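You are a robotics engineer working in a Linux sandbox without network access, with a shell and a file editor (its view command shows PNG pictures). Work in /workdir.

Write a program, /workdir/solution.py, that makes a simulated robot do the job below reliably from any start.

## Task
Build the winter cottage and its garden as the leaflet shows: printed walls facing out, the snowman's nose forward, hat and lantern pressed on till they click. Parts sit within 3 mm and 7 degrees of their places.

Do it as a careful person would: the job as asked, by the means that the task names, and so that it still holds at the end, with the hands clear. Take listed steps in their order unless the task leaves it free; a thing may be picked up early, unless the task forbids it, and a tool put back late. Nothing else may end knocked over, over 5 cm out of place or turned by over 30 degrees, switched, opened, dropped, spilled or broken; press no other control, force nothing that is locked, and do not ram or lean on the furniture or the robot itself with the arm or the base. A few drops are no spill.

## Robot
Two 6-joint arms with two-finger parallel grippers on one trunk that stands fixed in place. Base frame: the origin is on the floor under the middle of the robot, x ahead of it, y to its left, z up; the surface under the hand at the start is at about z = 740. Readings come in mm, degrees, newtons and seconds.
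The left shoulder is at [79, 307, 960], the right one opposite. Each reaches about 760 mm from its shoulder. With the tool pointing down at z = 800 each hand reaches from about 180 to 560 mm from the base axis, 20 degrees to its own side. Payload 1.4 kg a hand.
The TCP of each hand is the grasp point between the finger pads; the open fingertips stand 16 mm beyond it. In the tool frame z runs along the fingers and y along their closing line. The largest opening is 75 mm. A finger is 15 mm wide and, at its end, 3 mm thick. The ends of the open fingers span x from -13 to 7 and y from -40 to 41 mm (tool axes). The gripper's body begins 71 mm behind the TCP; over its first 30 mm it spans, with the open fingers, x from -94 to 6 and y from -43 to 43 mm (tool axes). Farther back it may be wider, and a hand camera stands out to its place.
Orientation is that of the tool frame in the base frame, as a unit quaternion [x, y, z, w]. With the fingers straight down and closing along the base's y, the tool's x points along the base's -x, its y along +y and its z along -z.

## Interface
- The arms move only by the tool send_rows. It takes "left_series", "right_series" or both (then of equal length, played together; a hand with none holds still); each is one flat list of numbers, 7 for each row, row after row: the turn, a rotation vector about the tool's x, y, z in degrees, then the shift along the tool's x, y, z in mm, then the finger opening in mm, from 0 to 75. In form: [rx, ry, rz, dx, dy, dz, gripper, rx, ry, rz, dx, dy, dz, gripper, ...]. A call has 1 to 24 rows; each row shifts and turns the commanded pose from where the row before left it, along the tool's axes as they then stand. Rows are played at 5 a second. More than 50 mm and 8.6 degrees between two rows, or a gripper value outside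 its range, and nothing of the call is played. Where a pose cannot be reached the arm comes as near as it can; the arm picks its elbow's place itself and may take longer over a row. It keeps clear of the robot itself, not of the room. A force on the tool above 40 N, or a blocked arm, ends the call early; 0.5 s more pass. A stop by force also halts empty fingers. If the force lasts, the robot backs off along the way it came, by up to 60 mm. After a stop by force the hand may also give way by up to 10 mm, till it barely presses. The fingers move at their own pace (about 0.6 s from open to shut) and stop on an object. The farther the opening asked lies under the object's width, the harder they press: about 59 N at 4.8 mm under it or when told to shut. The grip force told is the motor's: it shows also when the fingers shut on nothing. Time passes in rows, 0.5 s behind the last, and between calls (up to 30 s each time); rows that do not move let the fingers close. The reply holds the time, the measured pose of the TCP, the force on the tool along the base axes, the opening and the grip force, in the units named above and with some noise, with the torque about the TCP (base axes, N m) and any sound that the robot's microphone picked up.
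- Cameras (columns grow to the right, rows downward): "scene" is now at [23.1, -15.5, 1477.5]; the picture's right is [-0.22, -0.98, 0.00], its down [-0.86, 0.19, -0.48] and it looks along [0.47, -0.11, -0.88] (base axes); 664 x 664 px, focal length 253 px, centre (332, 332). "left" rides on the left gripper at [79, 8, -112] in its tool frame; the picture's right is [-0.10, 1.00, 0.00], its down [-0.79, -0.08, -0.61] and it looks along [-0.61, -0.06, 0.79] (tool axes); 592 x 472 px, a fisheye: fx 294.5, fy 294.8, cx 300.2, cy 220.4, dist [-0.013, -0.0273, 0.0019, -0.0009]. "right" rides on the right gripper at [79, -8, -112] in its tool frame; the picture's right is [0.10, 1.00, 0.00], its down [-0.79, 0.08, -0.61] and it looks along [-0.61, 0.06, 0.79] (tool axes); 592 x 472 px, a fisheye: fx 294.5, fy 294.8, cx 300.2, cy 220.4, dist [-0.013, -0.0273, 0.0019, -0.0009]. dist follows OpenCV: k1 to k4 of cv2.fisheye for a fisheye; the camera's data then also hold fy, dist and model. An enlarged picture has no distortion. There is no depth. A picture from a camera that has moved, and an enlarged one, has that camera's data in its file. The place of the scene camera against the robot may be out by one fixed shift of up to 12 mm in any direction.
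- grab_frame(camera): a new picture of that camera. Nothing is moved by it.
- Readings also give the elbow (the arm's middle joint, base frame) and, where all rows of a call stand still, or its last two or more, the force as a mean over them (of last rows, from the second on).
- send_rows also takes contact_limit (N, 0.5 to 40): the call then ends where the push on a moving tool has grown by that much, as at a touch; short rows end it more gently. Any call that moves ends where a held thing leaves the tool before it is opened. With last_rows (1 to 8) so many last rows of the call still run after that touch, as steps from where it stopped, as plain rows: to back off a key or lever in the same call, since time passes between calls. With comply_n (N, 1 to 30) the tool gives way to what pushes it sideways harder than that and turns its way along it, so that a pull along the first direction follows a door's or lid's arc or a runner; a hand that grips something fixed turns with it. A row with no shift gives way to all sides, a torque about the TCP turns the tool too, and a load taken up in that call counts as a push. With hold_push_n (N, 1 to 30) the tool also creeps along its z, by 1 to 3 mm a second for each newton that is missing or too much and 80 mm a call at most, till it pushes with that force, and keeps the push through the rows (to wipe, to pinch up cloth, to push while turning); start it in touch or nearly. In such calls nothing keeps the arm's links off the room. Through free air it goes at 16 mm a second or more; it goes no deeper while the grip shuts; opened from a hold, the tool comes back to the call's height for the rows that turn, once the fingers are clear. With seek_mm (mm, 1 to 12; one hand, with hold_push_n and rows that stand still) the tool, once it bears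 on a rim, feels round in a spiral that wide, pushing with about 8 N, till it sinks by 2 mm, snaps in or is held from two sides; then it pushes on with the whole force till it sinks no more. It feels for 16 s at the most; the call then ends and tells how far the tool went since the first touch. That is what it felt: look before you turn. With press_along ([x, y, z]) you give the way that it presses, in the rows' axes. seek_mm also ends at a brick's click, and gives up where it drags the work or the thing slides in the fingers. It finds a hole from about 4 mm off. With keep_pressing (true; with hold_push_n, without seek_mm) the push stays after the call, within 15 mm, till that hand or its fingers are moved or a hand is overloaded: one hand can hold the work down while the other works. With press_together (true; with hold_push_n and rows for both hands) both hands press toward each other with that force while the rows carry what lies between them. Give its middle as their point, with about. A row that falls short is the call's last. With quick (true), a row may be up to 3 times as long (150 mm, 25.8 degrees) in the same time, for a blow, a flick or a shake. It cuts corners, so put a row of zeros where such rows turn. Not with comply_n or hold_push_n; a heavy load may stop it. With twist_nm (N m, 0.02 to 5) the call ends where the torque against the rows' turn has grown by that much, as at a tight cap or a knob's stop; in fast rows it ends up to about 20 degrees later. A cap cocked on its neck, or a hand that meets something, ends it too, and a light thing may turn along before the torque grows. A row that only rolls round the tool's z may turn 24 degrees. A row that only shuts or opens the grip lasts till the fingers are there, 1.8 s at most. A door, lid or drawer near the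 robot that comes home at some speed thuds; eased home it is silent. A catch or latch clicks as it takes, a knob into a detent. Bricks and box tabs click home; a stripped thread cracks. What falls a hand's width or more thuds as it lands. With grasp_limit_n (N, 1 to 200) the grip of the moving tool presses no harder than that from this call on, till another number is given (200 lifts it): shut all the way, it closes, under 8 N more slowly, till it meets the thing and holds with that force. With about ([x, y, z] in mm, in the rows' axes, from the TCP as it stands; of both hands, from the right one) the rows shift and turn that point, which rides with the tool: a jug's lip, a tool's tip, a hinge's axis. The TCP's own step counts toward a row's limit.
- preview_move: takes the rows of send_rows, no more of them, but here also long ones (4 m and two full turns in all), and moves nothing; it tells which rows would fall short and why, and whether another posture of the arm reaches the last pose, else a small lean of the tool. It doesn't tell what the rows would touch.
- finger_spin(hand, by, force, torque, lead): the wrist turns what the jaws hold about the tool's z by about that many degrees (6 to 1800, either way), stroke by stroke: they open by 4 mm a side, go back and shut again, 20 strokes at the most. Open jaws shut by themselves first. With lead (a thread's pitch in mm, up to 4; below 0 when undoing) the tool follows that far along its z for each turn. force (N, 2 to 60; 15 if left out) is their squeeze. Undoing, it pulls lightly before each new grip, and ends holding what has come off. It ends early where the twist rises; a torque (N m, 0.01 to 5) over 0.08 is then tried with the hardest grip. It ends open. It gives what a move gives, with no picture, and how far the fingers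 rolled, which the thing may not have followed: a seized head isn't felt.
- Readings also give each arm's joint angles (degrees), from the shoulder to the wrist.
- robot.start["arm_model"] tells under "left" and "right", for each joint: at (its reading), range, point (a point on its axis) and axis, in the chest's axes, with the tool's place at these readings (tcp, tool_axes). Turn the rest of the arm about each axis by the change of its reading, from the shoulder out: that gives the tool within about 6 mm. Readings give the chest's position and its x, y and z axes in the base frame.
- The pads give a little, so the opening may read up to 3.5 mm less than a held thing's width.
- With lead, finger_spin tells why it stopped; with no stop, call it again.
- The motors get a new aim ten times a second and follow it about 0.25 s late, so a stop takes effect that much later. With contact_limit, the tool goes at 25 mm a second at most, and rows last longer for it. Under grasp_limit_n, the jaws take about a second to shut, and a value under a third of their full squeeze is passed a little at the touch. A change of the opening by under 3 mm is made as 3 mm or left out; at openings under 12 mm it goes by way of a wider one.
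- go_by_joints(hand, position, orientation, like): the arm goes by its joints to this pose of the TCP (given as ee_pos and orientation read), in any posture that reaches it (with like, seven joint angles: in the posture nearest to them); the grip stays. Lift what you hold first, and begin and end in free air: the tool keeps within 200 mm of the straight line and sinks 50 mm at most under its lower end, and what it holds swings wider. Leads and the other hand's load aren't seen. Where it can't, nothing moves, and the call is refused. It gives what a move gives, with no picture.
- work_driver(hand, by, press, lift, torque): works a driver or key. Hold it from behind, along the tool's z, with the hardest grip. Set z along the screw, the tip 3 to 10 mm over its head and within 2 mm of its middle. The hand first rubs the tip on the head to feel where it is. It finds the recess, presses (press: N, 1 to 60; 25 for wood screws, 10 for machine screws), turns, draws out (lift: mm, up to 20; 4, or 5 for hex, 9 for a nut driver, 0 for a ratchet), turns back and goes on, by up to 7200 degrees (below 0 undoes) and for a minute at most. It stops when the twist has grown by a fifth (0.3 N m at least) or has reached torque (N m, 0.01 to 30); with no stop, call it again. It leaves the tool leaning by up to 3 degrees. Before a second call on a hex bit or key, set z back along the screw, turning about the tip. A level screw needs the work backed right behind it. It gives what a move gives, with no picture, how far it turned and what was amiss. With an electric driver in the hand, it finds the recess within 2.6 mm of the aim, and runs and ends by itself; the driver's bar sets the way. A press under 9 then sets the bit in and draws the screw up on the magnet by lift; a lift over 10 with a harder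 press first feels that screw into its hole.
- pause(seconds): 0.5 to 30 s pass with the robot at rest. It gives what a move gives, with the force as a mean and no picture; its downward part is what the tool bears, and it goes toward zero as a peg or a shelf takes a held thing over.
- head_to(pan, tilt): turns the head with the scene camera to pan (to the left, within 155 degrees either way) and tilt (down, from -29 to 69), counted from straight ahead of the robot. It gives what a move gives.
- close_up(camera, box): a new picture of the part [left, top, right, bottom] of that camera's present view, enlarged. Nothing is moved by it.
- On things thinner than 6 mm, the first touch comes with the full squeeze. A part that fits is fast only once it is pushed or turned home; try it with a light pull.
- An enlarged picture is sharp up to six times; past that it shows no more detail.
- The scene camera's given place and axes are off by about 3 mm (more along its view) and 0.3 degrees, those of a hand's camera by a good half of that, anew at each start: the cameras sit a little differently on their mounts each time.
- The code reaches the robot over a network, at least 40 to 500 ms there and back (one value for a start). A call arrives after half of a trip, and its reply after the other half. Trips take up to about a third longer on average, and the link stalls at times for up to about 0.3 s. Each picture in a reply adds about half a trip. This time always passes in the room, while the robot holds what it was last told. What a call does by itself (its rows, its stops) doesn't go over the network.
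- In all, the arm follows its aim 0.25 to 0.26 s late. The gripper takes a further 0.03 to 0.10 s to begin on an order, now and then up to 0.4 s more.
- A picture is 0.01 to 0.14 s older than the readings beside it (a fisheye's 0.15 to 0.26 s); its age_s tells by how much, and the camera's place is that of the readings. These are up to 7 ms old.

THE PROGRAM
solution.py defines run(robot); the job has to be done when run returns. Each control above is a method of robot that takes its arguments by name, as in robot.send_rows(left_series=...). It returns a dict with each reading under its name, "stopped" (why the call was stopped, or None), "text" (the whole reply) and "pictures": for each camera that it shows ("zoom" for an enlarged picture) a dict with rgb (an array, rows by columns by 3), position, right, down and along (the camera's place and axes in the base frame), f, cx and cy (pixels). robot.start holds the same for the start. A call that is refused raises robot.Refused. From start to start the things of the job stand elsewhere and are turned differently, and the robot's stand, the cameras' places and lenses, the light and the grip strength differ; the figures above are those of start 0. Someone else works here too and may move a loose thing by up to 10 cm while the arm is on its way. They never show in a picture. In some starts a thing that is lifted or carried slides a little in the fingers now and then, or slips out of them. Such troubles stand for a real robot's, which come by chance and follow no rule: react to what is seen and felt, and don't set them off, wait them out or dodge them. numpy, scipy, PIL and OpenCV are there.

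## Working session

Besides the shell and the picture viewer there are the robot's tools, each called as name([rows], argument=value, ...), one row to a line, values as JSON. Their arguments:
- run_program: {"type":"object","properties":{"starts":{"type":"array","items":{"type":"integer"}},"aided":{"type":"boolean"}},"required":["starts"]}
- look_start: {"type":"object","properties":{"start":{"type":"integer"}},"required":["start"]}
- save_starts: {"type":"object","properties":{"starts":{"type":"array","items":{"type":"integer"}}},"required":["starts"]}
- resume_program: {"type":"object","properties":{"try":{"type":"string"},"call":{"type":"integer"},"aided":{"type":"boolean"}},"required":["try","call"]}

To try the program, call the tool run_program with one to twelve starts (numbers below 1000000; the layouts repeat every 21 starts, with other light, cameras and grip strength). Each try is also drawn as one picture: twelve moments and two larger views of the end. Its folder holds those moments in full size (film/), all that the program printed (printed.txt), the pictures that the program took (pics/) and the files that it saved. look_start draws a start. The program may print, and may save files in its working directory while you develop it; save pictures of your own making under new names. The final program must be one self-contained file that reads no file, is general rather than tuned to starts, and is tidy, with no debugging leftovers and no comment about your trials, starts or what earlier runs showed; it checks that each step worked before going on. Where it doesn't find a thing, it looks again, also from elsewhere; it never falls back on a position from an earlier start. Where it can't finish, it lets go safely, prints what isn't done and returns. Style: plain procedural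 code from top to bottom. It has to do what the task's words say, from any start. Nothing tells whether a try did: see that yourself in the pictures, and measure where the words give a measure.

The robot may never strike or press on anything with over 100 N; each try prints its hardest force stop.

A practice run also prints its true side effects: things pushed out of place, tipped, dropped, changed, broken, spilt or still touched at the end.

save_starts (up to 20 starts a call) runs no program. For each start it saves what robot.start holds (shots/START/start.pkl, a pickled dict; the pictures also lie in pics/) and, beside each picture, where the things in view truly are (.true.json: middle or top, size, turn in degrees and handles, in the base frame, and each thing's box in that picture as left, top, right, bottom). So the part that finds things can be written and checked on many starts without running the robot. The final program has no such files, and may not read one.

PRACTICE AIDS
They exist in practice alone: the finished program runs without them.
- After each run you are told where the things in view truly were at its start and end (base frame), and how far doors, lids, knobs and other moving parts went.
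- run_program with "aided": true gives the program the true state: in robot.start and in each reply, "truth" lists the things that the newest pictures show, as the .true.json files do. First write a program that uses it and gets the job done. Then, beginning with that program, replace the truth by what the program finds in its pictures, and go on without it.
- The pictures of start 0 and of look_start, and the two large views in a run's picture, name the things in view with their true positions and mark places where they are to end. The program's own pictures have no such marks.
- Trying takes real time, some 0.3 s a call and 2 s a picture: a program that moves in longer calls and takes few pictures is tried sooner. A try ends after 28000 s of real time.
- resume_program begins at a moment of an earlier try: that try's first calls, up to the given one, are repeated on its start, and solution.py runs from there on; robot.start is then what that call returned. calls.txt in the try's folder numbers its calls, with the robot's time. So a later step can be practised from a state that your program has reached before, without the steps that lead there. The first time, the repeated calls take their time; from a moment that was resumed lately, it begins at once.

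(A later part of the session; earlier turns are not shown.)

```bash
cd /workdir/dev; cat act.py look.py
```

```text
# ---------------------------------------------------------------- taking and setting down

DEPTHS = {"tea light": RECESS_DEPTH, "roof": 6, "snowman head": 24, "hat": 7, "lantern": 5.5}  # how far each goes in
PINNED = ("snowman head", "hat", "lantern")


def settle_at(cell, arm, T, within):
    """Moves the tool to T, and corrects once or twice if it rests farther off than that."""
    for _ in range(3):
        glide(cell, arm, T)
        trace_miss(arm, T)
        if np.linalg.norm(tool_pose(arm)[:3, 3] - T[:3, 3]) < within:
            break


def still_holds(cell, arm):
    """Whether the fingers are as far apart as the part is wide; if not, the part counts as lost."""
    thing = cell["things"][arm["holds"]]
    if arm["width"] < max(0.8, 0.6 * GRIPS[thing["kind"]][2] - 1.5):
        say("LOST", arm["holds"], arm["width"])
        thing.update(last=tool_pose(arm) @ thing["grip"], T=None, on=None)
        arm["holds"] = None
    return arm["holds"] is not None


def take(cell, name, arm, tool):
    """Looks at a part from above, grips it and lifts it. Tells whether the hand then holds it."""
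    thing = cell["things"][name]
    _, pad, width, squeeze = GRIPS[thing["kind"]]
    G = inv(thing["T"]) @ tool
    top = apply(thing["T"], thing["form"]["corners"])[:, 2].max()
    travel(cell, arm, lifted(tool, max(top + 10 - apply(tool, (0, 0, 16))[2], 35)), width + 11)
    if not sight_part(cell, arm, name):
        thing.update(last=thing["T"], T=None)
        return False
    tool = thing["T"] @ G
    high = tool_pose(arm)[2, 3] - tool[2, 3]
    over = lifted(tool, high - 6)
    follow(cell, arm, np.vstack([between(tool_pose(arm), over, eased(0)), between(over, tool, eased(high / 14))]))
    trace_miss(arm, tool)
    if np.linalg.norm(tool_pose(arm)[:3, 3] - tool[:3, 3]) > 1.3:
        settle_at(cell, arm, tool, 1.5)
    got = set_fingers(cell, arm, 0, grasp_limit_n=squeeze)
    say("gripped", name, got, DEV["last"][arm["hand"] + "_grip_force"])
    if not max(0.8, width - 6) < got < width + 3.5:
        set_fingers(cell, arm, width + 11)
        glide(cell, arm, lifted(tool_pose(arm), 30), 10)
        return False
    grip = inv(tool_pose(arm)) @ thing["T"]
    grip[1, 3] = inv(G)[1, 3]
    thing.update(grip=grip, on=arm["hand"])
    arm["holds"] = name
    glide(cell, arm, lifted(tool_pose(arm), 18), 6)
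    return still_holds(cell, arm)


def load_pose(cell, arm):
    return tool_pose(arm) @ cell["things"][arm["holds"]]["grip"]


def nearest_likeness(cell, arm, goal):
    """The goal, turned to where the hand can best set its load down; None if it can't at all."""
    thing = cell["things"][arm["holds"]]
    goals = goal @ likenesses(thing["kind"])
    costs = pose_costs(arm, goals @ inv(thing["grip"]), GRIPS[thing["kind"]][2] + 7, room_maps(cell))
    if not np.isfinite(costs.min()):
        costs = strain(arm, goals @ inv(thing["grip"]))
    return goals[costs.argmin()]


def clear_rise(cell, form, goal):
    """How far over its goal a part is clear of everything."""
    points = apply(goal, form["skin"][:, :3])
    return (height_at(widened(height_map(cell), 4), points) - points[:, 2]).max()


def look_at_both(cell, arm, goal, on):
    """Finds the held part in the hand, and its goal against the camera. Returns the goal, or None if a look failed."""
    thing = cell["things"][arm["holds"]]
    form = thing["form"]
    views = [hand_view(cell, arm)]
    views.append(hand_view(cell, arm, np.vstack([around(form, T, 4) for T in (goal, load_pose(cell, arm))])))
    if on in cell["things"]:
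        board = on if on in BOARDS else "base"
        place = inv(cell["things"][on]["T"]) @ goal
        if not sight_board(cell, arm, views, board, goal[:3, 3]):
            return None
        if on not in BOARDS:
            found = sight_thing(cell, arm, views[1], on, cell["things"][on]["T"], spread((0.5, 0.5, 0.1), (0.4, 0.4, 0.01)))
            cell["things"][on]["T"] = found["T"]
        goal = cell["things"][on]["T"] @ place
    for doubt in (((1.5, 1.5, 1.2), (1.5, 2.5, 1.5)), ((4, 2, 4), (3, 10, 3))):
        found = sight_load(cell, arm, views[1:], doubt)
        if found["share"] > 0.45:
            thing["grip"] = inv(tool_pose(arm)) @ found["T"]
            break
    return goal


def goal_axes(cell, arm, goal):
    """The pose of the part's leading end at its goal, with y along the fingers' closing line and z up."""
    across = (goal @ inv(cell["things"][arm["holds"]]["grip"]))[:3, 1] * (1, 1, 0)
    across /= np.linalg.norm(across)
    end = (0, 0, -PEG_DEPTH if cell["things"][arm["holds"]]["kind"] in FLAT else 0)
    return pose(np.stack([np.cross(across, (0, 0, 1)), across, (0, 0, 1)], 1), apply(goal, end))


def off_goal(cell, arm, goal):
    """How far the held part's leading end is from its goal: along, across, up."""
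    axes = goal_axes(cell, arm, goal)
    return (inv(axes) @ load_pose(cell, arm) @ inv(goal) @ axes)[:3, 3]


def steer(cell, arm, goal, rows, pushes=None):
    """Moves the held part through rows of: along, across and up from its goal, and its tilt toward along."""
    axes = goal_axes(cell, arm, goal)
    tool = inv(axes) @ goal @ inv(cell["things"][arm["holds"]]["grip"])
    arm["touch"] = inv(tool)[:3, 3]
    follow(cell, arm, [axes @ pose(turn("y", row[3]), row[:3]) @ tool for row in rows], pushes)
    off = off_goal(cell, arm, goal)
    say("steer to", np.round(rows[-1], 1), "off", off.round(1), DEV["last"][arm["hand"] + "_contact_force"], arm["width"])
    return off


def legs(start, *stops):
    """Rows for steer: straight, eased legs from stop to stop; each stop ends with the mm to go in a row."""
    rows = [np.hstack([start, 0])[:4]]
    for stop in stops:
        way = np.array(stop[:4]) - rows[-1]
        rows += list(rows[-1] + np.outer(eased(np.linalg.norm(way) / stop[4] - 1), way))
    return np.array(rows[1:])


def line_up(cell, arm, goal, aim, within):
    """Brings the held part to rest at this row for steer, with corrections as the readings ask."""
    off = off_goal(cell, arm, goal)
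    for _ in range(4):
        off = steer(cell, arm, goal, legs(off, tuple(aim) + (9,)))
        if np.hypot(*(off - aim[:3])[:2]) < within:
            break
    return off


def pass_gables(cell, arm, goal):
    """Lowers a side wall between the gables, one corner first."""
    off = line_up(cell, arm, goal, (-3, 0, 70, 6), 1.0)
    rows = legs(np.hstack([off, 6]), (-3, 0, 59.5, 6, 5), (0, 0, 59, 6, 3), (0, 0, 51, 6, 4))
    off = steer(cell, arm, goal, rows)
    return steer(cell, arm, goal, legs(np.hstack([off, 6]), (0, 0, 40, 0, 6), (0, 0, 14, 0, 10)))


def feel_round(cell, arm, goal, height, tilt):
    """Slides the lightly pressed part round in a growing spiral, so that it drops in, and then lowers it."""
    k = np.arange(22)
    radius = 1 + 0.27 * k
    spiral = np.stack([radius * np.sin(k * 1.05) - tilt / 3, radius * np.cos(k * 1.05), 0 * k + height - 3, 0 * k + tilt], 1)
    steer(cell, arm, goal, spiral)
    k = np.arange(12)
    radius = 3.3 - 0.3 * k
    return steer(cell, arm, goal, np.stack([radius * np.sin(k * 1.05), radius * np.cos(k * 1.05),
                                            np.linspace(height - 4, -2, 12), np.linspace(tilt, 0, 12)], 1))


def note_touch(cell, arm, height):
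    """The held part lies so many mm lower than thought: moves it along the camera's line of sight."""
    T = load_pose(cell, arm)
    ray = T[:3, 3] - camera_pose(arm)[:3, 3]
    cell["things"][arm["holds"]]["grip"] = inv(tool_pose(arm)) @ pose(None, -height * ray / ray[2]) @ T


def insert(cell, arm, goal, on):
    """Works the held part into its goal. Returns the goal as last seen if the part went in, else None."""
    kind = cell["things"][arm["holds"]]["kind"]
    depth = DEPTHS.get(kind, PEG_DEPTH)
    if kind == "side wall" and clear_rise(cell, cell["forms"][kind], goal) > 40:
        pass_gables(cell, arm, goal)
    for attempt in range(6):
        off = line_up(cell, arm, goal, (0, 0, depth + 3.5, 0), 0.6 if kind in PINNED else 0.9)
        off = steer(cell, arm, goal, legs(off, (0, 0, max(depth - 8, -3), 0, 2)))
        if off[2] > max(depth - 4.5, 1.8):
            if off[2] < depth + 4:
                note_touch(cell, arm, off[2] - depth + 0.5)
            if attempt == 0 or kind in PINNED:
                if attempt > 0:
                    steer(cell, arm, goal, legs(off, (0, 0, depth + 8, 0, 5)))
                    goal = look_at_both(cell, arm, goal, on)
                if goal is None or not still_holds(cell, arm):
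                    return None
                continue
            tilt = 4 * (-1) ** attempt
            line_up(cell, arm, goal, (-tilt / 3, 0, depth + 3, tilt), 2)
            off = feel_round(cell, arm, goal, depth, tilt)
        elif depth > 6:
            off = steer(cell, arm, goal, legs(off, (0, 0, -3, 0, 4)))
        if not still_holds(cell, arm):
            return None
        if off[2] < max(depth - 4.5, 1.8):
            return goal
    return None


def press_home(cell, arm, goal):
    """Presses the held part straight down, harder and harder, till it clicks."""
    for force in (10, 18, 26):
        forces = np.hstack([np.linspace(0, force, 8), [force] * 3, np.linspace(force, 0, 5)])
        steer(cell, arm, goal, [(0, 0, -1, 0)] * len(forces), np.outer(forces, (0, 0, -1)))
        if "click" in arm["text"]:
            return True
    return False


def let_go(cell, arm, T, on):
    """Opens the fingers round the part, which now stands at T, and lifts them clear of it."""
    thing = cell["things"][arm["holds"]]
    glide(cell, arm, lifted(tool_pose(arm), -0.3))
    set_fingers(cell, arm, GRIPS[thing["kind"]][2] + 8)
    thing.update(T=T, on=on)
    arm["holds"] = None
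    top = apply(T, thing["form"]["corners"])[:, 2].max()
    glide(cell, arm, lifted(tool_pose(arm), max(top + 8 - apply(tool_pose(arm), (0, 0, 16))[2], 25)), 12)


def put(cell, arm, goal, on):
    """Carries the held part to its goal on a board, a pin or the table, and leaves it there. Tells whether it sits."""
    name = arm["holds"]
    thing = cell["things"][name]
    turned = nearest_likeness(cell, arm, goal)
    likeness_back = inv(turned) @ goal
    travel(cell, arm, lifted(turned, clear_rise(cell, thing["form"], turned) + 11) @ inv(thing["grip"]))
    if not still_holds(cell, arm):
        return False
    seen = look_at_both(cell, arm, turned, on)
    say(truth(name.split()[0]))
    if seen is not None and on is None:
        steer(cell, arm, seen, legs(off_goal(cell, arm, seen), (0, 0, 3, 0, 6), (0, 0, -3, 0, 2)))
    elif seen is not None:
        seen = insert(cell, arm, seen, on)
    if seen is None:
        say("GAVE UP", name)
        if arm["holds"]:
            steer(cell, arm, turned, legs(off_goal(cell, arm, turned), (0, 0, 0, 0, 3)))
            let_go(cell, arm, load_pose(cell, arm), None)
        return False
    if thing["kind"] in ("hat", "lantern") and on is not None:
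        say("clicked", press_home(cell, arm, seen))
    goal = seen @ likeness_back
    let_go(cell, arm, goal, on if on in BOARDS or on is None else "base")
    found = sight_thing(cell, arm, hand_view(cell, arm, around(thing["form"], goal, 10)), name, goal,
                        spread((0.6, 0.6, 3), (1.5, 1.5, 4 if name == "snowman head" else 0.5)))
    say(truth(name.split()[0]))
    return found["share"] > 0.4


def install(cell, name, on, place):
    """Brings a part to its place, by way of stopovers where need be. Tells whether it sits there."""
    thing = cell["things"][name]
    for _ in range(8):
        if thing["T"] is None and not search(cell, name):
            return False
        move = plan_move(cell, name, cell["things"][on]["T"] @ place)
        if move is None:
            say("NO PLAN", name)
            return False
        say("plan", name, move["hand"], move["on"], round(move["cost"], 1), inverse(move["hand"], move["tool"]).round())
        arm = cell["arms"][move["hand"]]
        for other in cell["arms"].values():
            if other is not arm:
                park(cell, other)
        final = move["on"] == "goal"
        if take(cell, name, arm, move["tool"]):
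            goal = cell["things"][on]["T"] @ place if final else move["to"]
            if put(cell, arm, goal, on if final else move["on"]) and final:
                return True
    return False


def search(cell, name):
    """Looks for a part whose place isn't known."""
    thing = cell["things"][name]
    view, _ = scene_views(cell)
    score, T, on = find_part(cell, view, name)
    say("search", name, score, T if T is None else T[:3, 3], on)
    if score > 0.2:
        thing.update(T=T, on=on)
    return score > 0.2


def begin(robot):
    cell = {"robot": robot, "forms": kit_shapes(), "things": {}, "grips": {}, "level": np.eye(4),
            "arms": {hand: new_arm(robot.start, hand) for hand in SIDE}}
    for arm in cell["arms"].values():
        sync_command(cell, arm)
    robot.head_to(pan=0, tilt=60)
    return cell


# ---------------------------------------------------------------- looking

def zoom_box(lens, points, least):
    uv = project(lens, points)
    half = np.clip((uv.max(0) - uv.min(0)).max() / 2, least, 200)
    middle = np.clip((uv.max(0) + uv.min(0)) / 2, half, np.array(lens["rgb"].shape[1::-1]) - half)
    return [int(n) for n in np.hstack([middle - half, middle + half])]


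def hand_view(cell, arm, points=None):
    """What a hand's camera sees: all of it, or enlarged round these points."""
    hand, T = arm["hand"], camera_pose(arm)
    if points is None:
        picture = cell["robot"].grab_frame(camera=hand)["pictures"][hand]
    else:
        box = zoom_box(dict(arm["lens"], T=T), points, 50)
        picture = cell["robot"].close_up(camera=hand, box=box)["pictures"]["zoom"]
    view = dict(make_view(picture), T=T)
    if "wood" in arm:
        view["wood"] = arm["wood"]
    return view


def hand_screens(cell, arm, with_load=True):
    T = tool_pose(arm)
    screens = [(hand_shape(arm["hand"], arm["width"] + 0.5), T, 1.5)]
    if arm["holds"] and with_load:
        thing = cell["things"][arm["holds"]]
        screens.append((thing["form"], T @ thing["grip"], 2.0))
    return screens


def around(form, T, margin):
    """Points that span a shape with a margin."""
    low, high = form["corners"].min(0) - margin, form["corners"].max(0) + margin
    return apply(T, box(*np.stack([low, high], 1).ravel()))


def move_board(cell, name, T):
    """Gives a board a new pose, and with it all that stands in it."""
    change = T @ inv(cell["things"][name]["T"])
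    for other, thing in standing(cell).items():
        if other == name or thing["on"] == name:
            thing["T"] = change @ thing["T"]


def board_marks(cell, arm, name):
    """The edges that show where a board is: its own, and those of the parts that wait in the rack or the holder."""
    members = [other for other, thing in standing(cell).items() if other == name or name != "base" and thing["on"] == name]
    screens = screens_of(cell, members, 1.5) + hand_screens(cell, arm)
    back = inv(cell["things"][name]["T"])
    members = [(cell["things"][other]["form"], back @ cell["things"][other]["T"]) for other in members]

    def marks(view, T):
        placed = [(form, T @ P, -0.2) for form, P in members]
        return np.vstack([visible_marks(form, P, view["T"][:3, 3], screens + placed[:k] + placed[k + 1:])
                          for k, (form, P, _) in enumerate(placed)])
    return marks


def sight_board(cell, arm, views, name, pivot):
    """Finds a board in the hand's pictures, and shares what is amiss between the board and the arm's errors."""
    board, marks = cell["things"][name], board_marks(cell, arm, name)
    for shift, angle in ((0.25, 0.05) if name == "base" else (1.2, 0.4), (10, 3)):
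        own = spread((shift, shift, 0.15), (0.05, 0.05, angle))
        before = camera_doubt(arm, pivot) + own
        found = fit(views, marks, board["T"], pivot, 2 * before)
        trace_board(name, found, arm, views, marks, pivot)
        if found["share"] > 0.55 and found["count"] > 30 and found["surprise"] < 3.5:
            break
    else:
        return False
    for last in (False, True):
        if last:
            found = fit(views, marks, board["T"], pivot, before, False)
        doubt = arm["doubt"]
        learn_errors(arm, pivot, own, found)
        arm["doubt"] = arm["doubt"] if last else doubt
        T = shifted(board["T"], pivot, own @ np.linalg.solve(before, found["twist"]))
        move_board(cell, name, pose(turn("z", heading(T)), (T[0, 3], T[1, 3], TABLE + BOARDS[name])))
        for view in views:
            view["T"] = camera_pose(arm)
    return True


def sight_thing(cell, arm, view, name, T, doubt):
    """Fits a standing thing to a hand's picture, starting at T."""
    form = cell["things"][name]["form"]
    screens = screens_of(cell, [name]) + hand_screens(cell, arm)
    found = fit_shape([view], form, T, doubt, screens)
    found["colour"] = colour_match(view, form, found["T"], screens)[0]
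    trace(name, found, [view], form, found["T"], screens)
    return found


def sight_part(cell, arm, name):
    """Looks at a part from the hand over it and corrects its place. Tells whether it is about where it was thought."""
    thing, wide = cell["things"][name], hand_view(cell, arm)
    form = thing["form"]
    if thing["on"] in BOARDS:
        if not sight_board(cell, arm, [wide], thing["on"], thing["T"][:3, 3]):
            return False
        T, doubt = thing["T"], spread(0.5, (0.5, 0.5, 0.3) if thing["kind"] in FLAT else 1)
    else:
        screens = screens_of(cell, [name]) + hand_screens(cell, arm)
        score, T = match_near(wide, form, [thing["T"]], 9, screens)
        say("near", name, round(score, 2), (T - thing["T"])[:3, 3])
        if score < 0.2:
            return False
        T = match_near(wide, form, [T], 2.4, screens)[1]
        spin = 0.1 if thing["kind"] in ROUND and abs(T[2, 2]) > 0.99 else 6
        doubt = spread((1, 1, 0.2), (0.3, 0.3, spin)) + 0.5 * camera_doubt(arm, apply(T, form["centre"]))
    found = sight_thing(cell, arm, hand_view(cell, arm, around(form, T, 8)), name, T, doubt)
    if found["share"] < 0.35:
        return False
    thing["T"] = found["T"]
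    return True


def sight_load(cell, arm, views, doubt):
    """Fits the held part to the hand's pictures; doubt is given in mm and degrees along the tool's axes."""
    thing, T = cell["things"][arm["holds"]], tool_pose(arm)
    screens = screens_of(cell) + hand_screens(cell, arm, False)
    pinch = apply(T, (0, 0, GRIPS[thing["kind"]][1]))
    found = fit(views, lambda view, now: visible_marks(thing["form"], now, view["T"][:3, 3], screens),
                T @ thing["grip"], pinch, spread(*doubt, T[:3, :3]))
    found["colour"] = colour_match(views[-1], thing["form"], found["T"], screens)[0]
    trace("held " + arm["holds"], found, views, thing["form"], found["T"], screens)
    return found


def scene_views(cell):
    """The table as the head sees it with the arms out of the way: enlarged piece by piece, and whole."""
    for arm in cell["arms"].values():
        park(cell, arm)
    wide = make_view(cell["robot"].grab_frame(camera="scene")["pictures"]["scene"])
    tiles = []
    for x in (580, 310):
        for y in (260, -60, -380):
            box = zoom_box(wide, [(x, y, 750)], 0.25 * wide["f"])
            tiles.append(make_view(cell["robot"].close_up(camera="scene", box=box)["pictures"]["zoom"]))
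    views = mosaic(tiles), wide
    for view in views:
        view["T"] = cell["level"] @ view["T"]
    return views


def survey(cell):
    """Finds the boards, the leaflet and the loose parts. The base, level on the table, sets the frame for all."""
    view, wide = scene_views(cell)
    T = find_base(cell, view)
    if T is None:
        return False
    eye = view["T"][:3, 3]
    level = pose(turn("z", heading(T)), eye + (T[:3, 3] - eye) * (TABLE + BOARDS["base"] - eye[2]) / (T[2, 3] - eye[2]))
    cell["level"] = level @ inv(T)
    view["T"], wide["T"] = cell["level"] @ view["T"], cell["level"] @ wide["T"]
    add_thing(cell, "base", "base", level)
    find_rack(cell, view)
    find_holder(cell, view)
    find_leaflet(cell, wide)
    for name in ("roof", "green tree", "teal tree", "snowman body", "tea light", "gold tree", "snowman head",
                 "lamp post", "lantern", "hat"):
        add_thing(cell, name, name, None)
        score, T, on = find_part(cell, view, name)
        if score > 0.2:
            cell["things"][name].update(T=T, on=on)
    sides = np.hstack([apply(thing["T"], thing["form"]["corners"])[:, 1] for thing in standing(cell).values()])
    cell["band"] = sides.min() - 25, sides.max() + 25
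    return True


def calibrate(cell, arm):
    """Looks at the base from several postures, to learn how the arm's links stand off their motors."""
    base = cell["things"]["base"]["T"][:3, 3]
    bearing = np.degrees(np.arctan2(base[1] - 300 * SIDE[arm["hand"]], base[0] - 60))
    used = np.zeros((0, 6))
    poses = np.array([pose(R, base + (0, 0, 10) - far * R @ (-0.3, 0, 0.95) + turn("z", bearing) @ (ahead, aside, 0))
                      for spin in range(-120, 121, 30) for lean in (-15, 0, 15, 30) for roll in (-25, 0, 25)
                      for R in [turn("z", bearing + spin) @ turn("y", -lean) @ turn("x", roll) @ DOWN]
                      for far in (140, 190) for ahead in (-110, -40, 40) for aside in (-70, 70)])
    costs = pose_costs(arm, lifted(poses, -30), 75, room_maps(cell))
    poses, costs = poses[costs < 4], costs[costs < 4]
    joints = inverse(arm["hand"], poses) / (15, 15, 20, 20, 20, 45)
    for k in range(5):
        worth = -costs if k == 0 else np.linalg.norm(joints[:, None] - used, axis=2).min(1) - 0.2 * costs
        used = np.vstack([used, joints[worth.argmax()]])
        travel(cell, arm, poses[worth.argmax()], 75)
        view = hand_view(cell, arm)
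        if sight_board(cell, arm, [view], "base", base) and "wood" not in arm:
            arm["wood"] = wood_colour(view)
    return "wood" in arm
```

```bash
cd /workdir/dev; cat shapes.py room.py plan.py
```

```text
# ---------------------------------------------------------------- the kit

SLOTS = {"door": (0, 0.5, 0), "back": (0, 69.5, 180), "left": (-38.5, 35, -90), "right": (38.5, 35, 90),
         "front left": (-68, -76, 0), "front right": (68, -76, 0),
         "far left": (-117, -34, -90), "far right": (117, -34, 90)}
HOLES = {"green tree": (-94, 56), "teal tree": (94, 56), "gold tree": (-78, -16), "lamp post": (-38, -38),
         "snowman body": (70, -34)}
GATE = [(-23, -76), (23, -76)]
RECESS = (0, 35)
RACK_SLOTS = [(x, y) for x in (-52, 52) for y in (-60, -20, 20, 60)]
HOLDER_HOLES = [(-60, 55), (0, 55), (60, 55), (-60, -5), (0, -5)]
HOLDER_POSTS = [(-60, -59), (0, -59)]


def paint(form, material, x0, x1, y0, y1, z0, z1):
    inside = ((form["skin"][:, :3] >= (x0, y0, z0)) & (form["skin"][:, :3] <= (x1, y1, z1))).all(1)
    form["materials"] = np.where(inside, material, form["materials"])


def base_shape():
    marks = [loop_marks(rectangle(0, 0, 260, 180, 0), 6, 1), circle_marks(18.7, 0, RECESS, 3, -1)]
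    for x, y, angle in SLOTS.values():
        marks.append(loop_marks(rectangle(x, y, *((3.6, 41) if angle % 180 else (41, 3.6)), 0), 3, -1))
    marks += [circle_marks(9.5, 0, hole, 2.5, -1) for hole in HOLES.values()]
    marks += [loop_marks(rectangle(x, y, 13, 13, 0), 2.5, -1) for x, y in GATE]
    form = shape([(box(-130, 130, -90, 90, -18, 0), "")], marks, step=7)
    paint(form, "snow", -129, 129, -89, 89, -1, 1)
    paint(form, "", -45, 45, -82, 75, -1, 1)
    for x, y in HOLES.values():
        paint(form, "", x - 11, x + 11, y - 11, y + 11, -1, 1)
        paint(form, "hole", x - 6, x + 6, y - 6, y + 6, -1, 1)
    return form


def rack_shape():
    marks = [loop_marks(rectangle(0, 0, 190, 160, 0), 6)]
    return shape([(box(-95, 95, -80, 80, -16, 0), "")], marks, step=7)


def holder_shape():
    marks = [loop_marks(rectangle(0, 0, 170, 160, 0), 6)] + [circle_marks(9.5, 0, c, 2.5, -1) for c in HOLDER_HOLES]
    return shape([(box(-85, 85, -80, 80, -12, 0), "")], marks, step=7)


def leaflet_shape():
    sheet = rectangle(0, 148.5, 420, 297, 0)
    corners = apply(pose(turn("x", 60)), sheet)
    marks = loop_marks(sheet, 8, 1) @ np.kron(np.eye(3), turn("x", 60).T)
    return whole([solid(np.vstack([corners, corners * (1, 0, 0) + (0, 190, 0)]))], [marks], [], None, [])


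def upright(outline, y):
    return [(x, y, z) for x, z in outline]


def flat_shape(outlines, edge, material, prints=()):
    """A part of 3 mm board with a tab: convex outlines, the outer edge, and printed fields on the face toward -y."""
    tab = [(-20, 0), (-20, -10), (20, -10), (20, 0)]
    pieces = [(np.array(upright(o, -1.5) + upright(o, 1.5), float), material) for o in list(outlines) + [tab]]
    marks = [loop_marks(upright(edge + tab, y)) for y in (-1.5, 1.5)]
    marks += [line_marks((x, -1.5, z), (x, 1.5, z), 1.0, trim=0.3) for x, z in edge + tab[1:3]]
    for _, x0, x1, z0, z1 in prints:
        marks.append(loop_marks(upright([(x0, z0), (x1, z0), (x1, z1), (x0, z1)], -1.5)))
    form = shape(pieces, marks)
    if prints:
        paint(form, "blue", -39, 39, -2, -1.4, 1, 97)
    for colour, x0, x1, z0, z1 in prints:
        paint(form, "", x0 - 2, x1 + 2, -2, -1.4, z0 - 2, z1 + 2)
        paint(form, colour, x0 + 3, x1 - 3, -2, -1.4, z0 + 3, z1 - 3)
    return form


def wall_shape(outline, prints):
    return flat_shape([outline], outline, "", prints)


def fence_shape():
    pickets = [[(x + 4, 0), (x + 4, 26.5), (x, 30.5), (x - 4, 26.5), (x - 4, 0)] for x in range(30, -31, -12)]
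    rails = [[(-34, z0), (34, z0), (34, z1), (-34, z1)] for z0, z1 in ((0, 7), (16, 21))]
    edge = [(34, 0)]
    for picket in pickets:
        edge += [(picket[0][0], 21)] + picket[1:4] + [(picket[4][0], 21)]
    return flat_shape(pickets + rails, edge + [(-34, 0)], "white")


def roof_shape():
    pieces, marks = [(box(-9, 9, -9, 9, 44, 75), "")], []
    for s in (-1, 1):
        section = [(0, 53.1), (51 * s, 2.1), (48.9 * s, 0), (0, 48.9)]
        pieces.append((np.array(upright(section, -46) + upright(section, 46)), "purple"))
        marks += [line_marks((x, -46, z), (x, 46, z)) for x, z in section[1:3]]
        marks += [line_marks(*upright(ends, y)) for y in (-46, 46) for ends in (section[:2], section[2:])]
        marks += [line_marks((9 * s, y, 45), (9 * s, y, 75)) for y in (-9, 9)]
    form = shape(pieces, marks + [loop_marks(rectangle(0, 0, 18, 18, 75))], step=4)
    paint(form, "", -16, 16, -47, 47, 0, 76)
    paint(form, "white", -7, 7, -45, -10, 46, 54)
    paint(form, "white", -7, 7, 10, 45, 46, 54)
    form["materials"][form["skin"][:, 5] < 0.3] = ""
    return form


def ball(r, centre, z0, z1, height=None):
    """Profile of a ball between two heights."""
    a = np.linspace(*np.arcsin(np.clip((np.array([z0, z1]) - centre) / (height or r), -0.995, 0.995)), 8)
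    return list(zip(r * np.cos(a), centre + (height or r) * np.sin(a)))


def tube(r, z0, z1):
    return [(r, z0), (r, z1)]


def tree_shape(colour, radius, height):
    cone = [(radius - 1.2, 17), (radius - 0.2, 22), (5.4, height - 11), (0.5, height)]
    return turned_shape([(tube(9, 0, 13), ""), (tube(5, 13, 17), ""), (cone, colour)],
                        [(9, 0), (9, 13), (radius - 1.2, 17)], step=2.5)


def head_shape():
    nose = apply(pose(turn("x", 90), (0, 0, 8.3)), np.vstack([ring(2.2, 10.5, 8), ring(0.5, 17, 8)]))
    marks = [line_marks((2.1 * s, -11, 8.3), (0.5 * s, -17, 8.3), 0.5) for s in (-1, 1)]
    form = turned_shape([(ball(11, 8.5, 0, 17), "white")], [(7, 17), (2.4, 17)], [(nose, "orange")], marks, 1.0)
    paint(form, "", -3.5, 3.5, -3.5, 3.5, -1, 18)
    for x in (-4.2, 4.2):
        paint(form, "black", x - 0.7, x + 0.7, -12, -5, 11.4, 12.8)
    paint(form, "black", -1.6, 1.6, -1.6, 1.6, -1, 18)
    return form


def gate_post_shape():
    marks = [loop_marks(rectangle(0, 0, 12, 12, z), 1.5) for z in (0, 44)]
    marks += [line_marks((x, y, 0), (x, y, 44)) for x in (-6, 6) for y in (-6, 6)]
    return turned_shape([(ball(4.5, 48, 44, 52.5), "white")], [], [(box(-6, 6, -6, 6, 0, 44), "red")], marks)


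def kit_shapes():
    gable = [(40, 0), (40, 58), (0, 98), (-40, 58), (-40, 0)]
    side = [(32.5, 0), (32.5, 56.5), (-32.5, 56.5), (-32.5, 0)]
    return {
        "base": base_shape(), "rack": rack_shape(), "holder": holder_shape(), "leaflet": leaflet_shape(),
        "door gable": wall_shape(gable, [("red", -13.5, 13.5, 0.5, 45)]),
        "window gable": wall_shape(gable, [("yellow", -31, -7, 17, 45), ("yellow", 7, 31, 17, 45)]),
        "side wall": wall_shape(side, [("yellow", -14.5, 14.5, 16, 44)]),
        "fence": fence_shape(), "roof": roof_shape(), "gate post": gate_post_shape(), "snowman head": head_shape(),
        "green tree": tree_shape("green", 16, 97), "teal tree": tree_shape("teal", 14, 79),
        "gold tree": tree_shape("gold", 12, 61),
        "tea light": turned_shape([(tube(18, 0, 17), "white"), ([(2, 17), (4, 24), (3, 30), (0.5, 36)], "orange")],
                                  [(18, 0), (18, 17)]),
        "snowman body": turned_shape([(tube(9, 0, 13), "white"), (ball(14.3, 25.5, 13, 37), "white"),
                                      (tube(9.6, 37, 39.5), "red"), (tube(2, 39.5, 63.5), "")],
                                     [(9, 0), (9.6, 37), (9.6, 39.5), (2, 63.5)]),
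        "lamp post": turned_shape([(tube(9, 0, 13), "black"), ([(5.2, 13), (5.2, 25), (3.3, 30)], "black"),
                                   (tube(3.3, 30, 62), "black"), (tube(4.7, 62, 64.5), "black"),
                                   (tube(2, 64.5, 70), "black")], [(9, 0), (9, 13), (4.7, 62), (4.7, 64.5), (2, 70)]),
        "hat": turned_shape([(tube(10.5, 0, 1.6), "black"), ([(6.6, 1.6), (7, 13.5)], "black")],
                            [(10.5, 0), (10.5, 1.6), (7, 13.5)], step=1.5),
        "lantern": turned_shape([(tube(7, 0, 9), "yellow"), ([(7, 9), (7.8, 14)], "yellow"),
                                 ([(8.8, 14), (8.8, 15), (1.5, 21)], "black")], [(7, 0), (3, 0), (7.8, 14), (8.8, 14)], step=1.5)}


def finger_corners(sign, opening):
    tip = [(16, -3, 3), (-4, -22, 6), (-30, -46, 13)]
    root = [(-30, -46, 13), (-52, -94, 23), (-70, -94, 23)]
    return [np.array([(x, sign * (opening / 2 + y), z) for z, back, thick in rows for x in (back, 7)
                      for y in (0, thick)], float) for rows in (tip, root)]


def hand_shape(hand, opening):
    y = 8 * SIDE[hand]
    pieces = finger_corners(-1, opening) + finger_corners(1, opening)
    pieces += [box(-94, 6, -43, 43, -88, -66), np.vstack([ring(30, z, 8, (-44, 0)) for z in (-145, -88)]),
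               box(-20, 72, y - 8, y + 8, -128, -117)]
    return whole([solid(corners) for corners in pieces], [], [], None, [])


# ---------------------------------------------------------------- room for the hand

MAP_CORNER, MAP_SIZE = np.array([0, -750]), (950, 1450)
CLOUDS = {}


def hand_cloud(hand, opening):
    """Points all over the hand and wrist, in the tool's axes."""
    key = hand, int(np.ceil(opening / 2))
    if key not in CLOUDS:
        pieces = [piece["corners"] for piece in hand_shape(hand, 2 * key[1])["solids"]]
        pieces += [box(70, 106, 8 * SIDE[hand] - 18, 8 * SIDE[hand] + 18, -138, -102),
                   np.vstack([ring(42, z, 8, (-44, 0)) for z in (-205, -145)])]
        CLOUDS[key] = np.vstack([np.vstack([corners, surface_points(corners, 5 if corners[:, 2].max() > 0 else 10)[:, :3]])
                                 for corners in pieces])
    return CLOUDS[key]


def at_trunk(points, margin):
    """Whether points lie at the robot's own trunk or the plate that carries its shoulders."""
    x, y, z = np.moveaxis(points, -1, 0)
    return (x < 158 + margin) & (np.abs(y) < 405 + margin) & (z > 878 - margin) & (z < 1020)


def relief(thing):
    """The top of a thing in mm over the table, on a grid of 1 mm: (where it lies on the map, heights)."""
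    if thing.get("relief") is None or thing["relief"][0] is not thing["T"]:
        corners = apply(thing["T"], thing["form"]["corners"])[:, :2] - MAP_CORNER
        low = np.clip(corners.min(0), 0, MAP_SIZE).astype(int)
        high = np.clip(corners.max(0) + 2, 0, MAP_SIZE).astype(int)
        x, y = np.meshgrid(*(np.arange(a, b, dtype=np.float32) + c for a, b, c in zip(low, high, MAP_CORNER)), indexing="ij")
        heights = np.zeros(x.shape, np.float32)
        for piece in thing["form"]["solids"]:
            normals = piece["normals"] @ thing["T"][:3, :3].T
            top, bottom = np.full(x.shape, np.inf), np.full(x.shape, -np.inf)
            for (nx, ny, nz), offset in zip(normals, piece["offsets"] - normals @ thing["T"][:3, 3] - 0.3):
                z = -(nx * x + ny * y + offset) / (nz if abs(nz) > 1e-6 else 1e-6)
                top, bottom = (np.minimum(top, z), bottom) if nz > -1e-6 else (top, np.maximum(bottom, z))
            heights = np.maximum(heights, np.where(top >= bottom, top - TABLE, 0))
        thing["relief"] = thing["T"], np.s_[low[0]:high[0], low[1]:high[1]], heights.clip(0, 235).round().astype(np.uint8)
    return thing["relief"][1:]


def height_map(cell, but=()):
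    """The height of everything over the table; the neighbours' things at both sides count as a low wall."""
    heights = np.zeros(MAP_SIZE, np.uint8)
    if "band" in cell:
        heights[:, :int(cell["band"][0] - MAP_CORNER[1])] = heights[:, int(cell["band"][1] - MAP_CORNER[1]):] = 38
    for thing in standing(cell, but).values():
        where, top = relief(thing)
        heights[where] = np.maximum(heights[where], top)
    return heights


def widened(heights, by):
    return cv2.dilate(heights, cv2.getStructuringElement(cv2.MORPH_ELLIPSE, (2 * by + 1,) * 2))


def height_at(heights, points):
    i, j = (np.clip(points[..., k] - MAP_CORNER[k] + 0.5, 0, MAP_SIZE[k] - 1).astype(np.int32) for k in (0, 1))
    return heights[i, j] + np.float32(TABLE)


def room_maps(cell, but=()):
    """Height maps with a growing gap kept round the parts; the first must never be entered."""
    heights = height_map(cell, but)
    boards = height_map(cell, [name for name in cell["things"] if name not in BOARDS])
    parts = np.where(heights > boards, heights, 0)
    return np.stack([np.maximum(widened(boards, gap), np.where(widened(parts, gap) > 0, widened(parts, gap) + gap, 0))
                     for gap in (2, 4, 7, 11)], -1)


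def strain(arm, poses):
    """How awkward these tool poses are for the arm; infinite where it doesn't reach them with room to spare."""
    places = wrist_place(arm["hand"], inv(stand(arm)) @ poses)
    q = joints_at(places) - arm["errors"][18:24]
    spare = np.minimum(q - JOINT_RANGE[:, 0], JOINT_RANGE[:, 1] - q) - (3, 3, 3, 9, 12, 5)
    spare[:, 2] = REACH - np.hypot(places[:, 1], np.maximum(np.abs(places[:, 2]), places[:, 2] + 15))
    cost = 3 * np.exp(-spare.clip(0) / 12).sum(1) + ((q[:, 4] - 90) / 60) ** 2 + 0.3 * (q[:, 5] / 90) ** 2
    return np.where((spare > 0).all(1) & (places[:, 1] > 90), cost, np.inf)


def pose_costs(arm, poses, opening, maps):
    """The cost of having the open hand at each pose, having come from above."""
    cost = strain(arm, poses)
    cloud = hand_cloud(arm["hand"], opening).astype(np.float32)
    for group in np.array_split(np.nonzero(np.isfinite(cost))[0], 1 + len(cost) // 400):
        T = poses[group].astype(np.float32)
        points = cloud @ T[:, :3, :3].transpose(0, 2, 1) + T[:, None, :3, 3]
        inside = (height_at(maps, points) + 0.5 > points[..., 2:]).any(1)
        points[..., 2] = np.where(points[..., 2] < 880, points[..., 2] + 50, points[..., 2])
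        cost[group] += np.where(inside[:, 0] | at_trunk(points, 6).any(1), np.inf, inside[:, 1:] @ (3, 1.5, 0.5))
    return cost


# ---------------------------------------------------------------- choosing grips

GRIPS = {  # heights on the part where it may be pinched, where along the fingers, its width there, the squeeze (N)
    "tea light": ([13.5], 11, 36, 20), "roof": ([66], 7, 18, 30),
    "window gable": ([55, 68], 4, 3, 40), "door gable": ([55, 68], 4, 3, 40), "side wall": ([42], 4, 3, 40),
    "fence": ([17], 6, 3, 40), "gate post": ([30], 6, 12, 30),
    "green tree": ([33], 13, 29, 15), "teal tree": ([29], 13, 26, 15), "gold tree": ([26], 13, 23, 15),
    "snowman body": ([25.5], 9, 28.6, 25), "lamp post": ([23], 11, 10.4, 30),
    "snowman head": ([8.5], 11.5, 22, 25), "hat": ([9.5], 11.5, 14, 40), "lantern": ([4.5], 12, 15, 40)}
FLAT = WALLS + ("fence",)
PEG_DEPTH, RECESS_DEPTH = 10.0, 4.0


def likenesses(kind):
    """The turns about its own z that leave a part looking the same."""
    count = 36 if kind in ROUND else {"gate post": 4, "fence": 2, "roof": 2}.get(kind, 1)
    return np.array([pose(turn("z", 360 * k / count)) for k in range(count)])


def grips_of(cell, kind):
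    """The tool poses in which a part may be held, in the part's axes, and how much each is disliked."""
    if kind not in cell["grips"]:
        heights, pad, width, _ = GRIPS[kind]
        form, cloud = cell["forms"][kind], hand_cloud("right", width + 3)
        spins = range(0, 360 // len(likenesses(kind)), {"snowman head": 15, "roof": 90}.get(kind, 180))
        poses, costs = [], []
        for spin in spins:
            for lean in range(-75, 76, 5) if kind in FLAT else range(-135, 136, 10 if kind == "snowman head" else 5):
                for height in heights:
                    R = turn("z", spin) @ turn("y", -lean) @ DOWN
                    G = pose(R, (0, 0, height) - pad * R[:, 2])
                    points = apply(G, cloud)
                    points = points[np.linalg.norm(points - form["centre"], axis=1) < form["radius"]]
                    if (distance_to(form["solids"], points) > 0).all():
                        poses.append(G)
                        unseen = 6 * (kind == "snowman head" and R[1, 0] > 0)
                        costs.append(min((lean / 22) ** 2, 4 + abs(lean) / 22) + 0.3 * heights.index(height) + unseen)
        cell["grips"][kind] = np.array(poses), np.array(costs)
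    return cell["grips"][kind]


def grip_costs(cell, kind, T, opening, maps, grips):
    """For each hand and grip, the least cost of holding a part that stands at T, and the tool's pose for it."""
    poses = T @ likenesses(kind) @ grips[:, None]
    costs = np.array([pose_costs(cell["arms"][hand], poses.reshape(-1, 4, 4), opening, maps).reshape(poses.shape[:2])
                      for hand in SIDE])
    return costs.min(2), poses[np.arange(len(grips)), costs.argmin(2)]


def free_spots(cell, name, count):
    """Places on the table, in reach of both hands where possible, with room all round for a part."""
    heights = height_map(cell, [name])
    room = cv2.distanceTransform((heights == 0).astype(np.uint8), cv2.DIST_L2, 3)
    points = grid(230, 520, -420, 300, 10, TABLE).reshape(-1, 3)
    room = height_at(room, points) - TABLE - cell["things"][name]["form"]["radius"] * 0.8
    worth = np.where(room > 12, np.minimum(room, 45) - 0.08 * np.hypot(points[:, 0] - 340, points[:, 1]), -np.inf)
    spots = []
    while len(spots) < count and np.isfinite(worth.max()):
        spots.append(points[worth.argmax()])
        worth[np.linalg.norm(points - spots[-1], axis=1) < 70] = -np.inf
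    return spots


def stopovers(cell, name):
    """Where a part may be put down for a new grip: (pose, the board that it then stands in)."""
    things = cell["things"]
    form, kind = things[name]["form"], things[name]["kind"]
    if kind in FLAT:
        slots = [(things["base"]["T"] @ pose(turn("z", a), (x, y, 0)), "base") for x, y, a in SLOTS.values()]
        slots += [(things["rack"]["T"] @ pose(None, (x, y, 0)), "rack") for x, y in RACK_SLOTS]
        heights = height_map(cell, [name])
        return [(T @ pose(turn("z", a)), on) for T, on in slots for a in (0, 180)[:2 // len(likenesses(kind))]
                if (height_at(heights, apply(T, grid(-41, 41, -2, 2, 2))) < T[2, 3] + 2).all()]
    found = []
    for spot in free_spots(cell, name, 4):
        for k, (a, b) in enumerate(RESTS[kind][2]):
            T = at_rest(form, turn("x", a) @ turn("y", b), TABLE)
            T[:2, 3] -= apply(T, form["centre"])[:2]
            yaws = [0] if kind in ROUND and abs(T[2, 2]) > 0.99 else range(0, 360, 30)
            found += [(pose(turn("z", yaw), spot * (1, 1, 0)) @ T, None) for yaw in yaws]
    return found


def plan_move(cell, name, goal):
    """The first leg of the cheapest way to bring a part to its goal, with stopovers if need be, or None."""
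    thing = cell["things"][name]
    kind, maps = thing["kind"], room_maps(cell, [name])
    grips, dislike = grips_of(cell, kind)
    wide, narrow = GRIPS[kind][2] + 11, GRIPS[kind][2] + 7
    take, tools = grip_costs(cell, kind, thing["T"], wide, maps, grips)
    onward = grip_costs(cell, kind, goal, narrow, maps, grips)[0] + dislike
    stops, target = [(goal, "goal")], np.zeros(take.shape, int)
    if (take + onward).min() > 16 and np.isfinite(take).any():
        stops += stopovers(cell, name)
        rests = np.array([grip_costs(cell, kind, T, wide, maps, grips)[0] for T, _ in stops[1:]]).reshape((-1,) + take.shape)
        risks = np.array([10 if T[2, 2] > 0.99 else 14 for T, _ in stops[1:]])
        for _ in range(3 if len(rests) else 0):
            through = rests + dislike + ((rests + onward).min((1, 2)) + risks)[:, None, None]
            target = np.where(through.min(0) < onward, through.argmin(0) + 1, target)
            onward = np.minimum(onward, through.min(0))
    best = np.unravel_index((take + onward).argmin(), take.shape)
    if not np.isfinite((take + onward)[best]):
        return None
    T, on = stops[target[best]]
    return {"hand": list(SIDE)[best[0]], "tool": tools[best], "to": T, "on": on, "cost": (take + onward)[best]}


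def building_steps():
    """The parts in the leaflet's order: (name, what it sits on, its pose on that)."""
    def slot(name):
        x, y, angle = SLOTS[name]
        return "base", pose(turn("z", angle), (x, y, 0))

    steps = [("tea light", "base", pose(None, RECESS + (-RECESS_DEPTH,))),
             ("window gable",) + slot("back"), ("door gable",) + slot("door"),
             ("side wall 1",) + slot("right"), ("side wall 2",) + slot("left"),
             ("roof", "base", pose(None, RECESS + (49.1,)))]
    steps += [(name, "base", pose(None, HOLES[name] + (-PEG_DEPTH,)))
              for name in ("green tree", "teal tree", "gold tree", "snowman body", "lamp post")]
    steps += [("lantern", "lamp post", pose(None, (0, 0, 64.5))), ("snowman head", "snowman body", pose(None, (0, 0, 39.5))),
              ("hat", "snowman body", pose(None, (0, 0, 56.5)))]
    steps += [("gate post %d" % (k + 1), "base", pose(None, place + (-PEG_DEPTH,))) for k, place in enumerate(GATE)]
    fences = ("far right", "far left", "front right", "front left")
    return steps + [("fence %d" % (k + 1),) + slot(place) for k, place in enumerate(fences)]
```

```bash
cd /workdir/dev; cat dev.py build.py e8.py lib.py log.sh
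```

```text
# ---------------------------------------------------------------- DEV ONLY
import pickle, time, copy, sys, os
np.set_printoptions(precision=2, suppress=True, linewidth=200)
DEV = {"n": 0, "t": 0.0, "pics": 0, "truth": None, "log": []}


class Spy:
    def __init__(s, robot):
        s.robot = robot; s.Refused = robot.Refused; s.start = robot.start

    def __getattr__(s, name):
        f = getattr(s.robot, name)

        def call(**k):
            r = f(**k)
            DEV["n"] += 1
            DEV["pics"] += len(r.get("pictures", {}))
            DEV["t"] = r.get("t", DEV["t"])
            if r.get("truth"): DEV["truth"] = r["truth"]
            DEV["last"] = r if "t" in r else DEV.get("last")
            if r.get("stopped"): say("STOPPED", r["stopped"])
            for line in r["text"].split("\n"):
                if any(w in line for w in ("sound", "click", "thud", "heard")): say("TEXT", line)
            return r
        return call


def say(*a):
    print("[%d %.0fs]" % (DEV["n"], DEV["t"]), *a, flush=True)


def trace(tag, found, views, form, T, screens):
    say("fit %-18s share %.2f n %d col %.2f surprise %.1f d" % (tag, found["share"], found["count"], found.get("colour", 0), found["surprise"]),
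        found["twist"][:3].round(1), np.degrees(found["twist"][3:]).round(1), "sd", np.sqrt(np.diag(found["cov"])[:3]).round(2))
    view = views[-1]
    im = view["rgb"].astype(np.uint8)[..., ::-1].copy()
    for u, v in project(view, visible_marks(form, T, view["T"][:3, 3], screens)[:, :3]):
        if 0 <= u < im.shape[1] - 1 and 0 <= v < im.shape[0] - 1: cv2.circle(im, (int(u * 8), int(v * 8)), 7, (0, 255, 0), -1, cv2.LINE_AA, 3)
    cv2.putText(im, "%d %s %.2f" % (DEV["n"], tag, found["share"]), (5, 22), 0, 0.7, (255, 0, 255), 2)
    cv2.imwrite("fit_%04d_%s.jpg" % (DEV["n"], tag.replace(" ", "_")), im, [cv2.IMWRITE_JPEG_QUALITY, 88])
    DEV["log"].append({"n": DEV["n"], "tag": tag, "T": T, "cam": view["T"], "share": found["share"], "pic": DEV["pics"], "screens": [(t[1], t[2]) for t in screens[-2:]]})


def trace_board(tag, found, arm, views, marks, pivot):
    say("fit %-18s share %.2f n %d surprise %.1f d" % (tag, found["share"], found["count"], found["surprise"]),
        found["twist"][:3].round(1), np.degrees(found["twist"][3:]).round(1))
    DEV["log"].append({"n": DEV["n"], "tag": "board " + tag, "hand": arm["hand"], "q": arm["q"], "way": arm["way"], "seat": arm["seat"], "holds": arm["holds"],
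                       "cam": views[0]["T"], "T": found["T"], "cov": found["cov"], "pivot": pivot, "share": found["share"], "twist": found["twist"], "pic": DEV["pics"]})
    if found["share"] > 0.7 and not SAVE_BASE: return
    view = views[0]
    im = view["rgb"].astype(np.uint8)[..., ::-1].copy()
    for u, v in project(view, marks(view, found["T"])[:, :3]):
        if 0 <= u < im.shape[1] - 1 and 0 <= v < im.shape[0] - 1: cv2.circle(im, (int(u * 8), int(v * 8)), 5, (0, 255, 0), -1, cv2.LINE_AA, 3)
    cv2.imwrite("fit_%04d_%s.jpg" % (DEV["n"], tag), im, [cv2.IMWRITE_JPEG_QUALITY, 88])


def trace_miss(arm, T):
    d = tool_pose(arm) @ inv(T)
    say("miss", (tool_pose(arm)[:3, 3] - T[:3, 3]).round(1), np.degrees(rotvec(d[:3, :3])).round(1))


def checkpoint(cell, tag):
    state = {k: v for k, v in cell.items() if k not in ("robot", "forms", "grips")}
    state["things"] = {n: {k: v for k, v in t.items() if k not in ("form", "relief")} for n, t in cell["things"].items()}
    state["arms"] = {h: dict(a, lens=dict(a["lens"], rgb=np.broadcast_to(0, a["lens"]["rgb"].shape).shape)) for h, a in cell["arms"].items()}
    cell["robot"].pause(seconds=0.5)
    state["t"] = DEV["t"]
    pickle.dump(state, open("cp_%d.pkl" % DEV["n"], "wb"))
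    pickle.dump(DEV["log"], open("fits.pkl", "wb"))
    say("CHECKPOINT", tag, "cpu %.0f" % time.process_time())


def restore(robot, path, n):
    cell = pickle.load(open(path, "rb"))
    cell.update(robot=robot, forms=kit_shapes(), grips={})
    for t in cell["things"].values(): t["form"] = cell["forms"][t["kind"]]
    for a in cell["arms"].values(): a["lens"]["rgb"] = np.zeros(a["lens"]["rgb"], np.uint8)
    DEV["n"] = n
    return cell


def truth(word):
    return [{k: t[k] for k in ("name", "centre", "yaw", "tilt", "foot_top_z")} for t in DEV["truth"] or [] if word in t["name"]]


def which_start(robot):
    d = pickle.load(open("/workdir/dev/starts.pkl", "rb"))
    v = robot.start["right_ee_pos"] + robot.start["left_ee_pos"] + robot.start["head pan, tilt"]
    return min(d, key=lambda i: np.abs(np.array(d[i]) - v).sum())


def run(robot):
    import traceback
    try:
        experiment(Spy(robot))
    except Exception:
        say("CRASH", traceback.format_exc().split("solution.py")[-1][:400])
        open("crash.txt", "w").write(traceback.format_exc())
import sys,glob
# build.py experiment.py [run_folder call]
parts=['head','kin','geo','vis','shapes','find','survey','arm','room','plan','look','act','dev']
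s=''.join(open('/workdir/dev/%s.py'%p).read() for p in parts)
s+='\nSAVE_BASE = %s\n'%('-b' in sys.argv)
a=[x for x in sys.argv[1:] if not x.startswith('-')]
s+='RESUME = %r\n'%(('/workdir/runs/%s/cp_%s.pkl'%(a[1],a[2]),int(a[2])) if len(a)>1 else None,)
s+=open('/workdir/dev/'+a[0]).read()
compile(s,'solution.py','exec')
open('/workdir/solution.py','w').write(s)

def experiment(robot):
    names = [s[0] for s in building_steps()]
    if RESUME:
        cell = restore(robot, *RESUME)
    else:
        cell = begin(robot)
        cell["only"] = {13: names[:6], 9: names[:6], 16: names[6:9] + names[14:17], 8: names[6:8] + names[15:19]}.get(which_start(robot), names[9:14])
        survey(cell)
        for arm in cell["arms"].values():
            calibrate(cell, arm)
            say(arm["errors"][:12], arm["errors"][18:])
            park(cell, arm)
    for name, on, place in building_steps():
        if cell["things"][name]["done"] or name not in cell["only"]: continue
        checkpoint(cell, name)
        ok = install(cell, name, on, place)
        cell["things"][name]["done"] = True
        say("RESULT", name, ok)
        if cell["things"][name]["T"] is None and name in ("lamp post", "snowman body"): break
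    for arm in cell["arms"].values():
        park(cell, arm)
    checkpoint(cell, "end")
    scene_views(cell)
import json,glob,pickle,os
_d='/workdir/dev/'
for _f in ['head','kin','geo','vis','shapes','find','survey','arm','room','plan','look','act','dev']:
    exec(compile(open(_d+_f+'.py').read(),_d+_f+'.py','exec'))
np.set_printoptions(precision=2,suppress=True,linewidth=170)
def load(fn):
    p=json.load(open(fn.replace('.png','.json')))
    p['rgb']=cv2.imread(fn)[...,::-1].copy()
    return p
def draw(view,marks,S=2,col=(0,255,0),im=None):
    if im is None: im=cv2.resize(view['rgb'].astype(np.uint8)[...,::-1],None,fx=S,fy=S,interpolation=cv2.INTER_CUBIC)
    uv=(project(view,marks[:,:3])+0.5)*S-0.5
    for u,v in uv:
        if 0<=u<im.shape[1]-1 and 0<=v<im.shape[0]-1: im[int(v+.5),int(u+.5)]=col
    return im
def runpics(run):
    """pair log entries with their picture files"""
    L=pickle.load(open(run+'/log.pkl','rb'))
    fs=[f for f in sorted(glob.glob(run+'/pics/*.png')) if not os.path.basename(f).startswith('000')]
    out=[];k=0;last=None
    for tag,r,c in L:
        if 'right_ee_pos' in r: last=r
        for cam in r['pictures']:
            while True:
                p=load(fs[k]);k+=1
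                if np.allclose(p['position'],r['pictures'][cam]['position']) and fs[k-1].endswith(cam+'.png'): break
            out.append((tag,cam,p,last,c,fs[k-1]))
    return out
def rectify(v,O,ax,up,x0,x1,z0,z1,S,grid=10,gamma=0.7):
    a=np.arange(x0,x1,1/S);z=np.arange(z1,z0,-1/S);A,Z=np.meshgrid(a,z)
    X=np.array(O,float)+A[...,None]*np.array(ax,float)+Z[...,None]*np.array(up,float)
    im=sample(v['rgb'],project(v,X));im=(255*(im/255)**gamma).astype(np.uint8)[...,::-1].copy()
    for t in range(-200,200,grid):
        y=int((z1-t)*S);x=int((t-x0)*S)
        cv2.putText(im,str(t),(0,y),0,0.3,(0,255,255));cv2.putText(im,str(t),(x,im.shape[0]-2),0,0.3,(0,255,255))
        for u in range(-200,200,grid): cv2.circle(im,(int((u-x0)*S),y),1,(0,255,0),-1)
    return im
def hcat(ims):
    H=max(i.shape[0] for i in ims)
    return np.hstack([np.pad(i,((0,H-i.shape[0]),(0,0),(0,0))) for i in ims])
def vcat(ims):
    W=max(i.shape[1] for i in ims)
    return np.vstack([np.pad(i,((0,0),(0,W-i.shape[1]),(0,0))) for i in ims])
def layout(i):
    d={}
    for c in ['scene','left','right']:
        for th in json.load(open(f'/workdir/shots/{i}/pics/000_{c}.true.json'))['things']:
            d[(th['name'],tuple(th['centre']))]=th
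    return list(d.values())
def survey_views(i):
    d=glob.glob(f'/workdir/runs/0[01][04]_start{i}')[0]
    return mosaic([make_view(load(f)) for f in sorted(glob.glob(d+'/pics/*zoom.png'))]),make_view(load(sorted(glob.glob(d+'/pics/*scene.png'))[-1]))
#!/bin/bash
# log.sh run from to [pattern]
grep -v "\[{\|\] \[\]" /workdir/runs/$1/printed.txt | awk -v a=$2 -v b=$3 '{n=substr($1,2)+0; if(n>=a&&n<=b)print}' | cut -c1-170 | sed 's/  */ /g; s/steer to/st/; s/surprise/su/; s/share/sh/; s/\[ /[/g; s/ \]/]/g; s/^\[\([0-9]*\) [0-9]*s\]/\1/; s/ sd \[.*//' | grep -E "${4:-.}"
```

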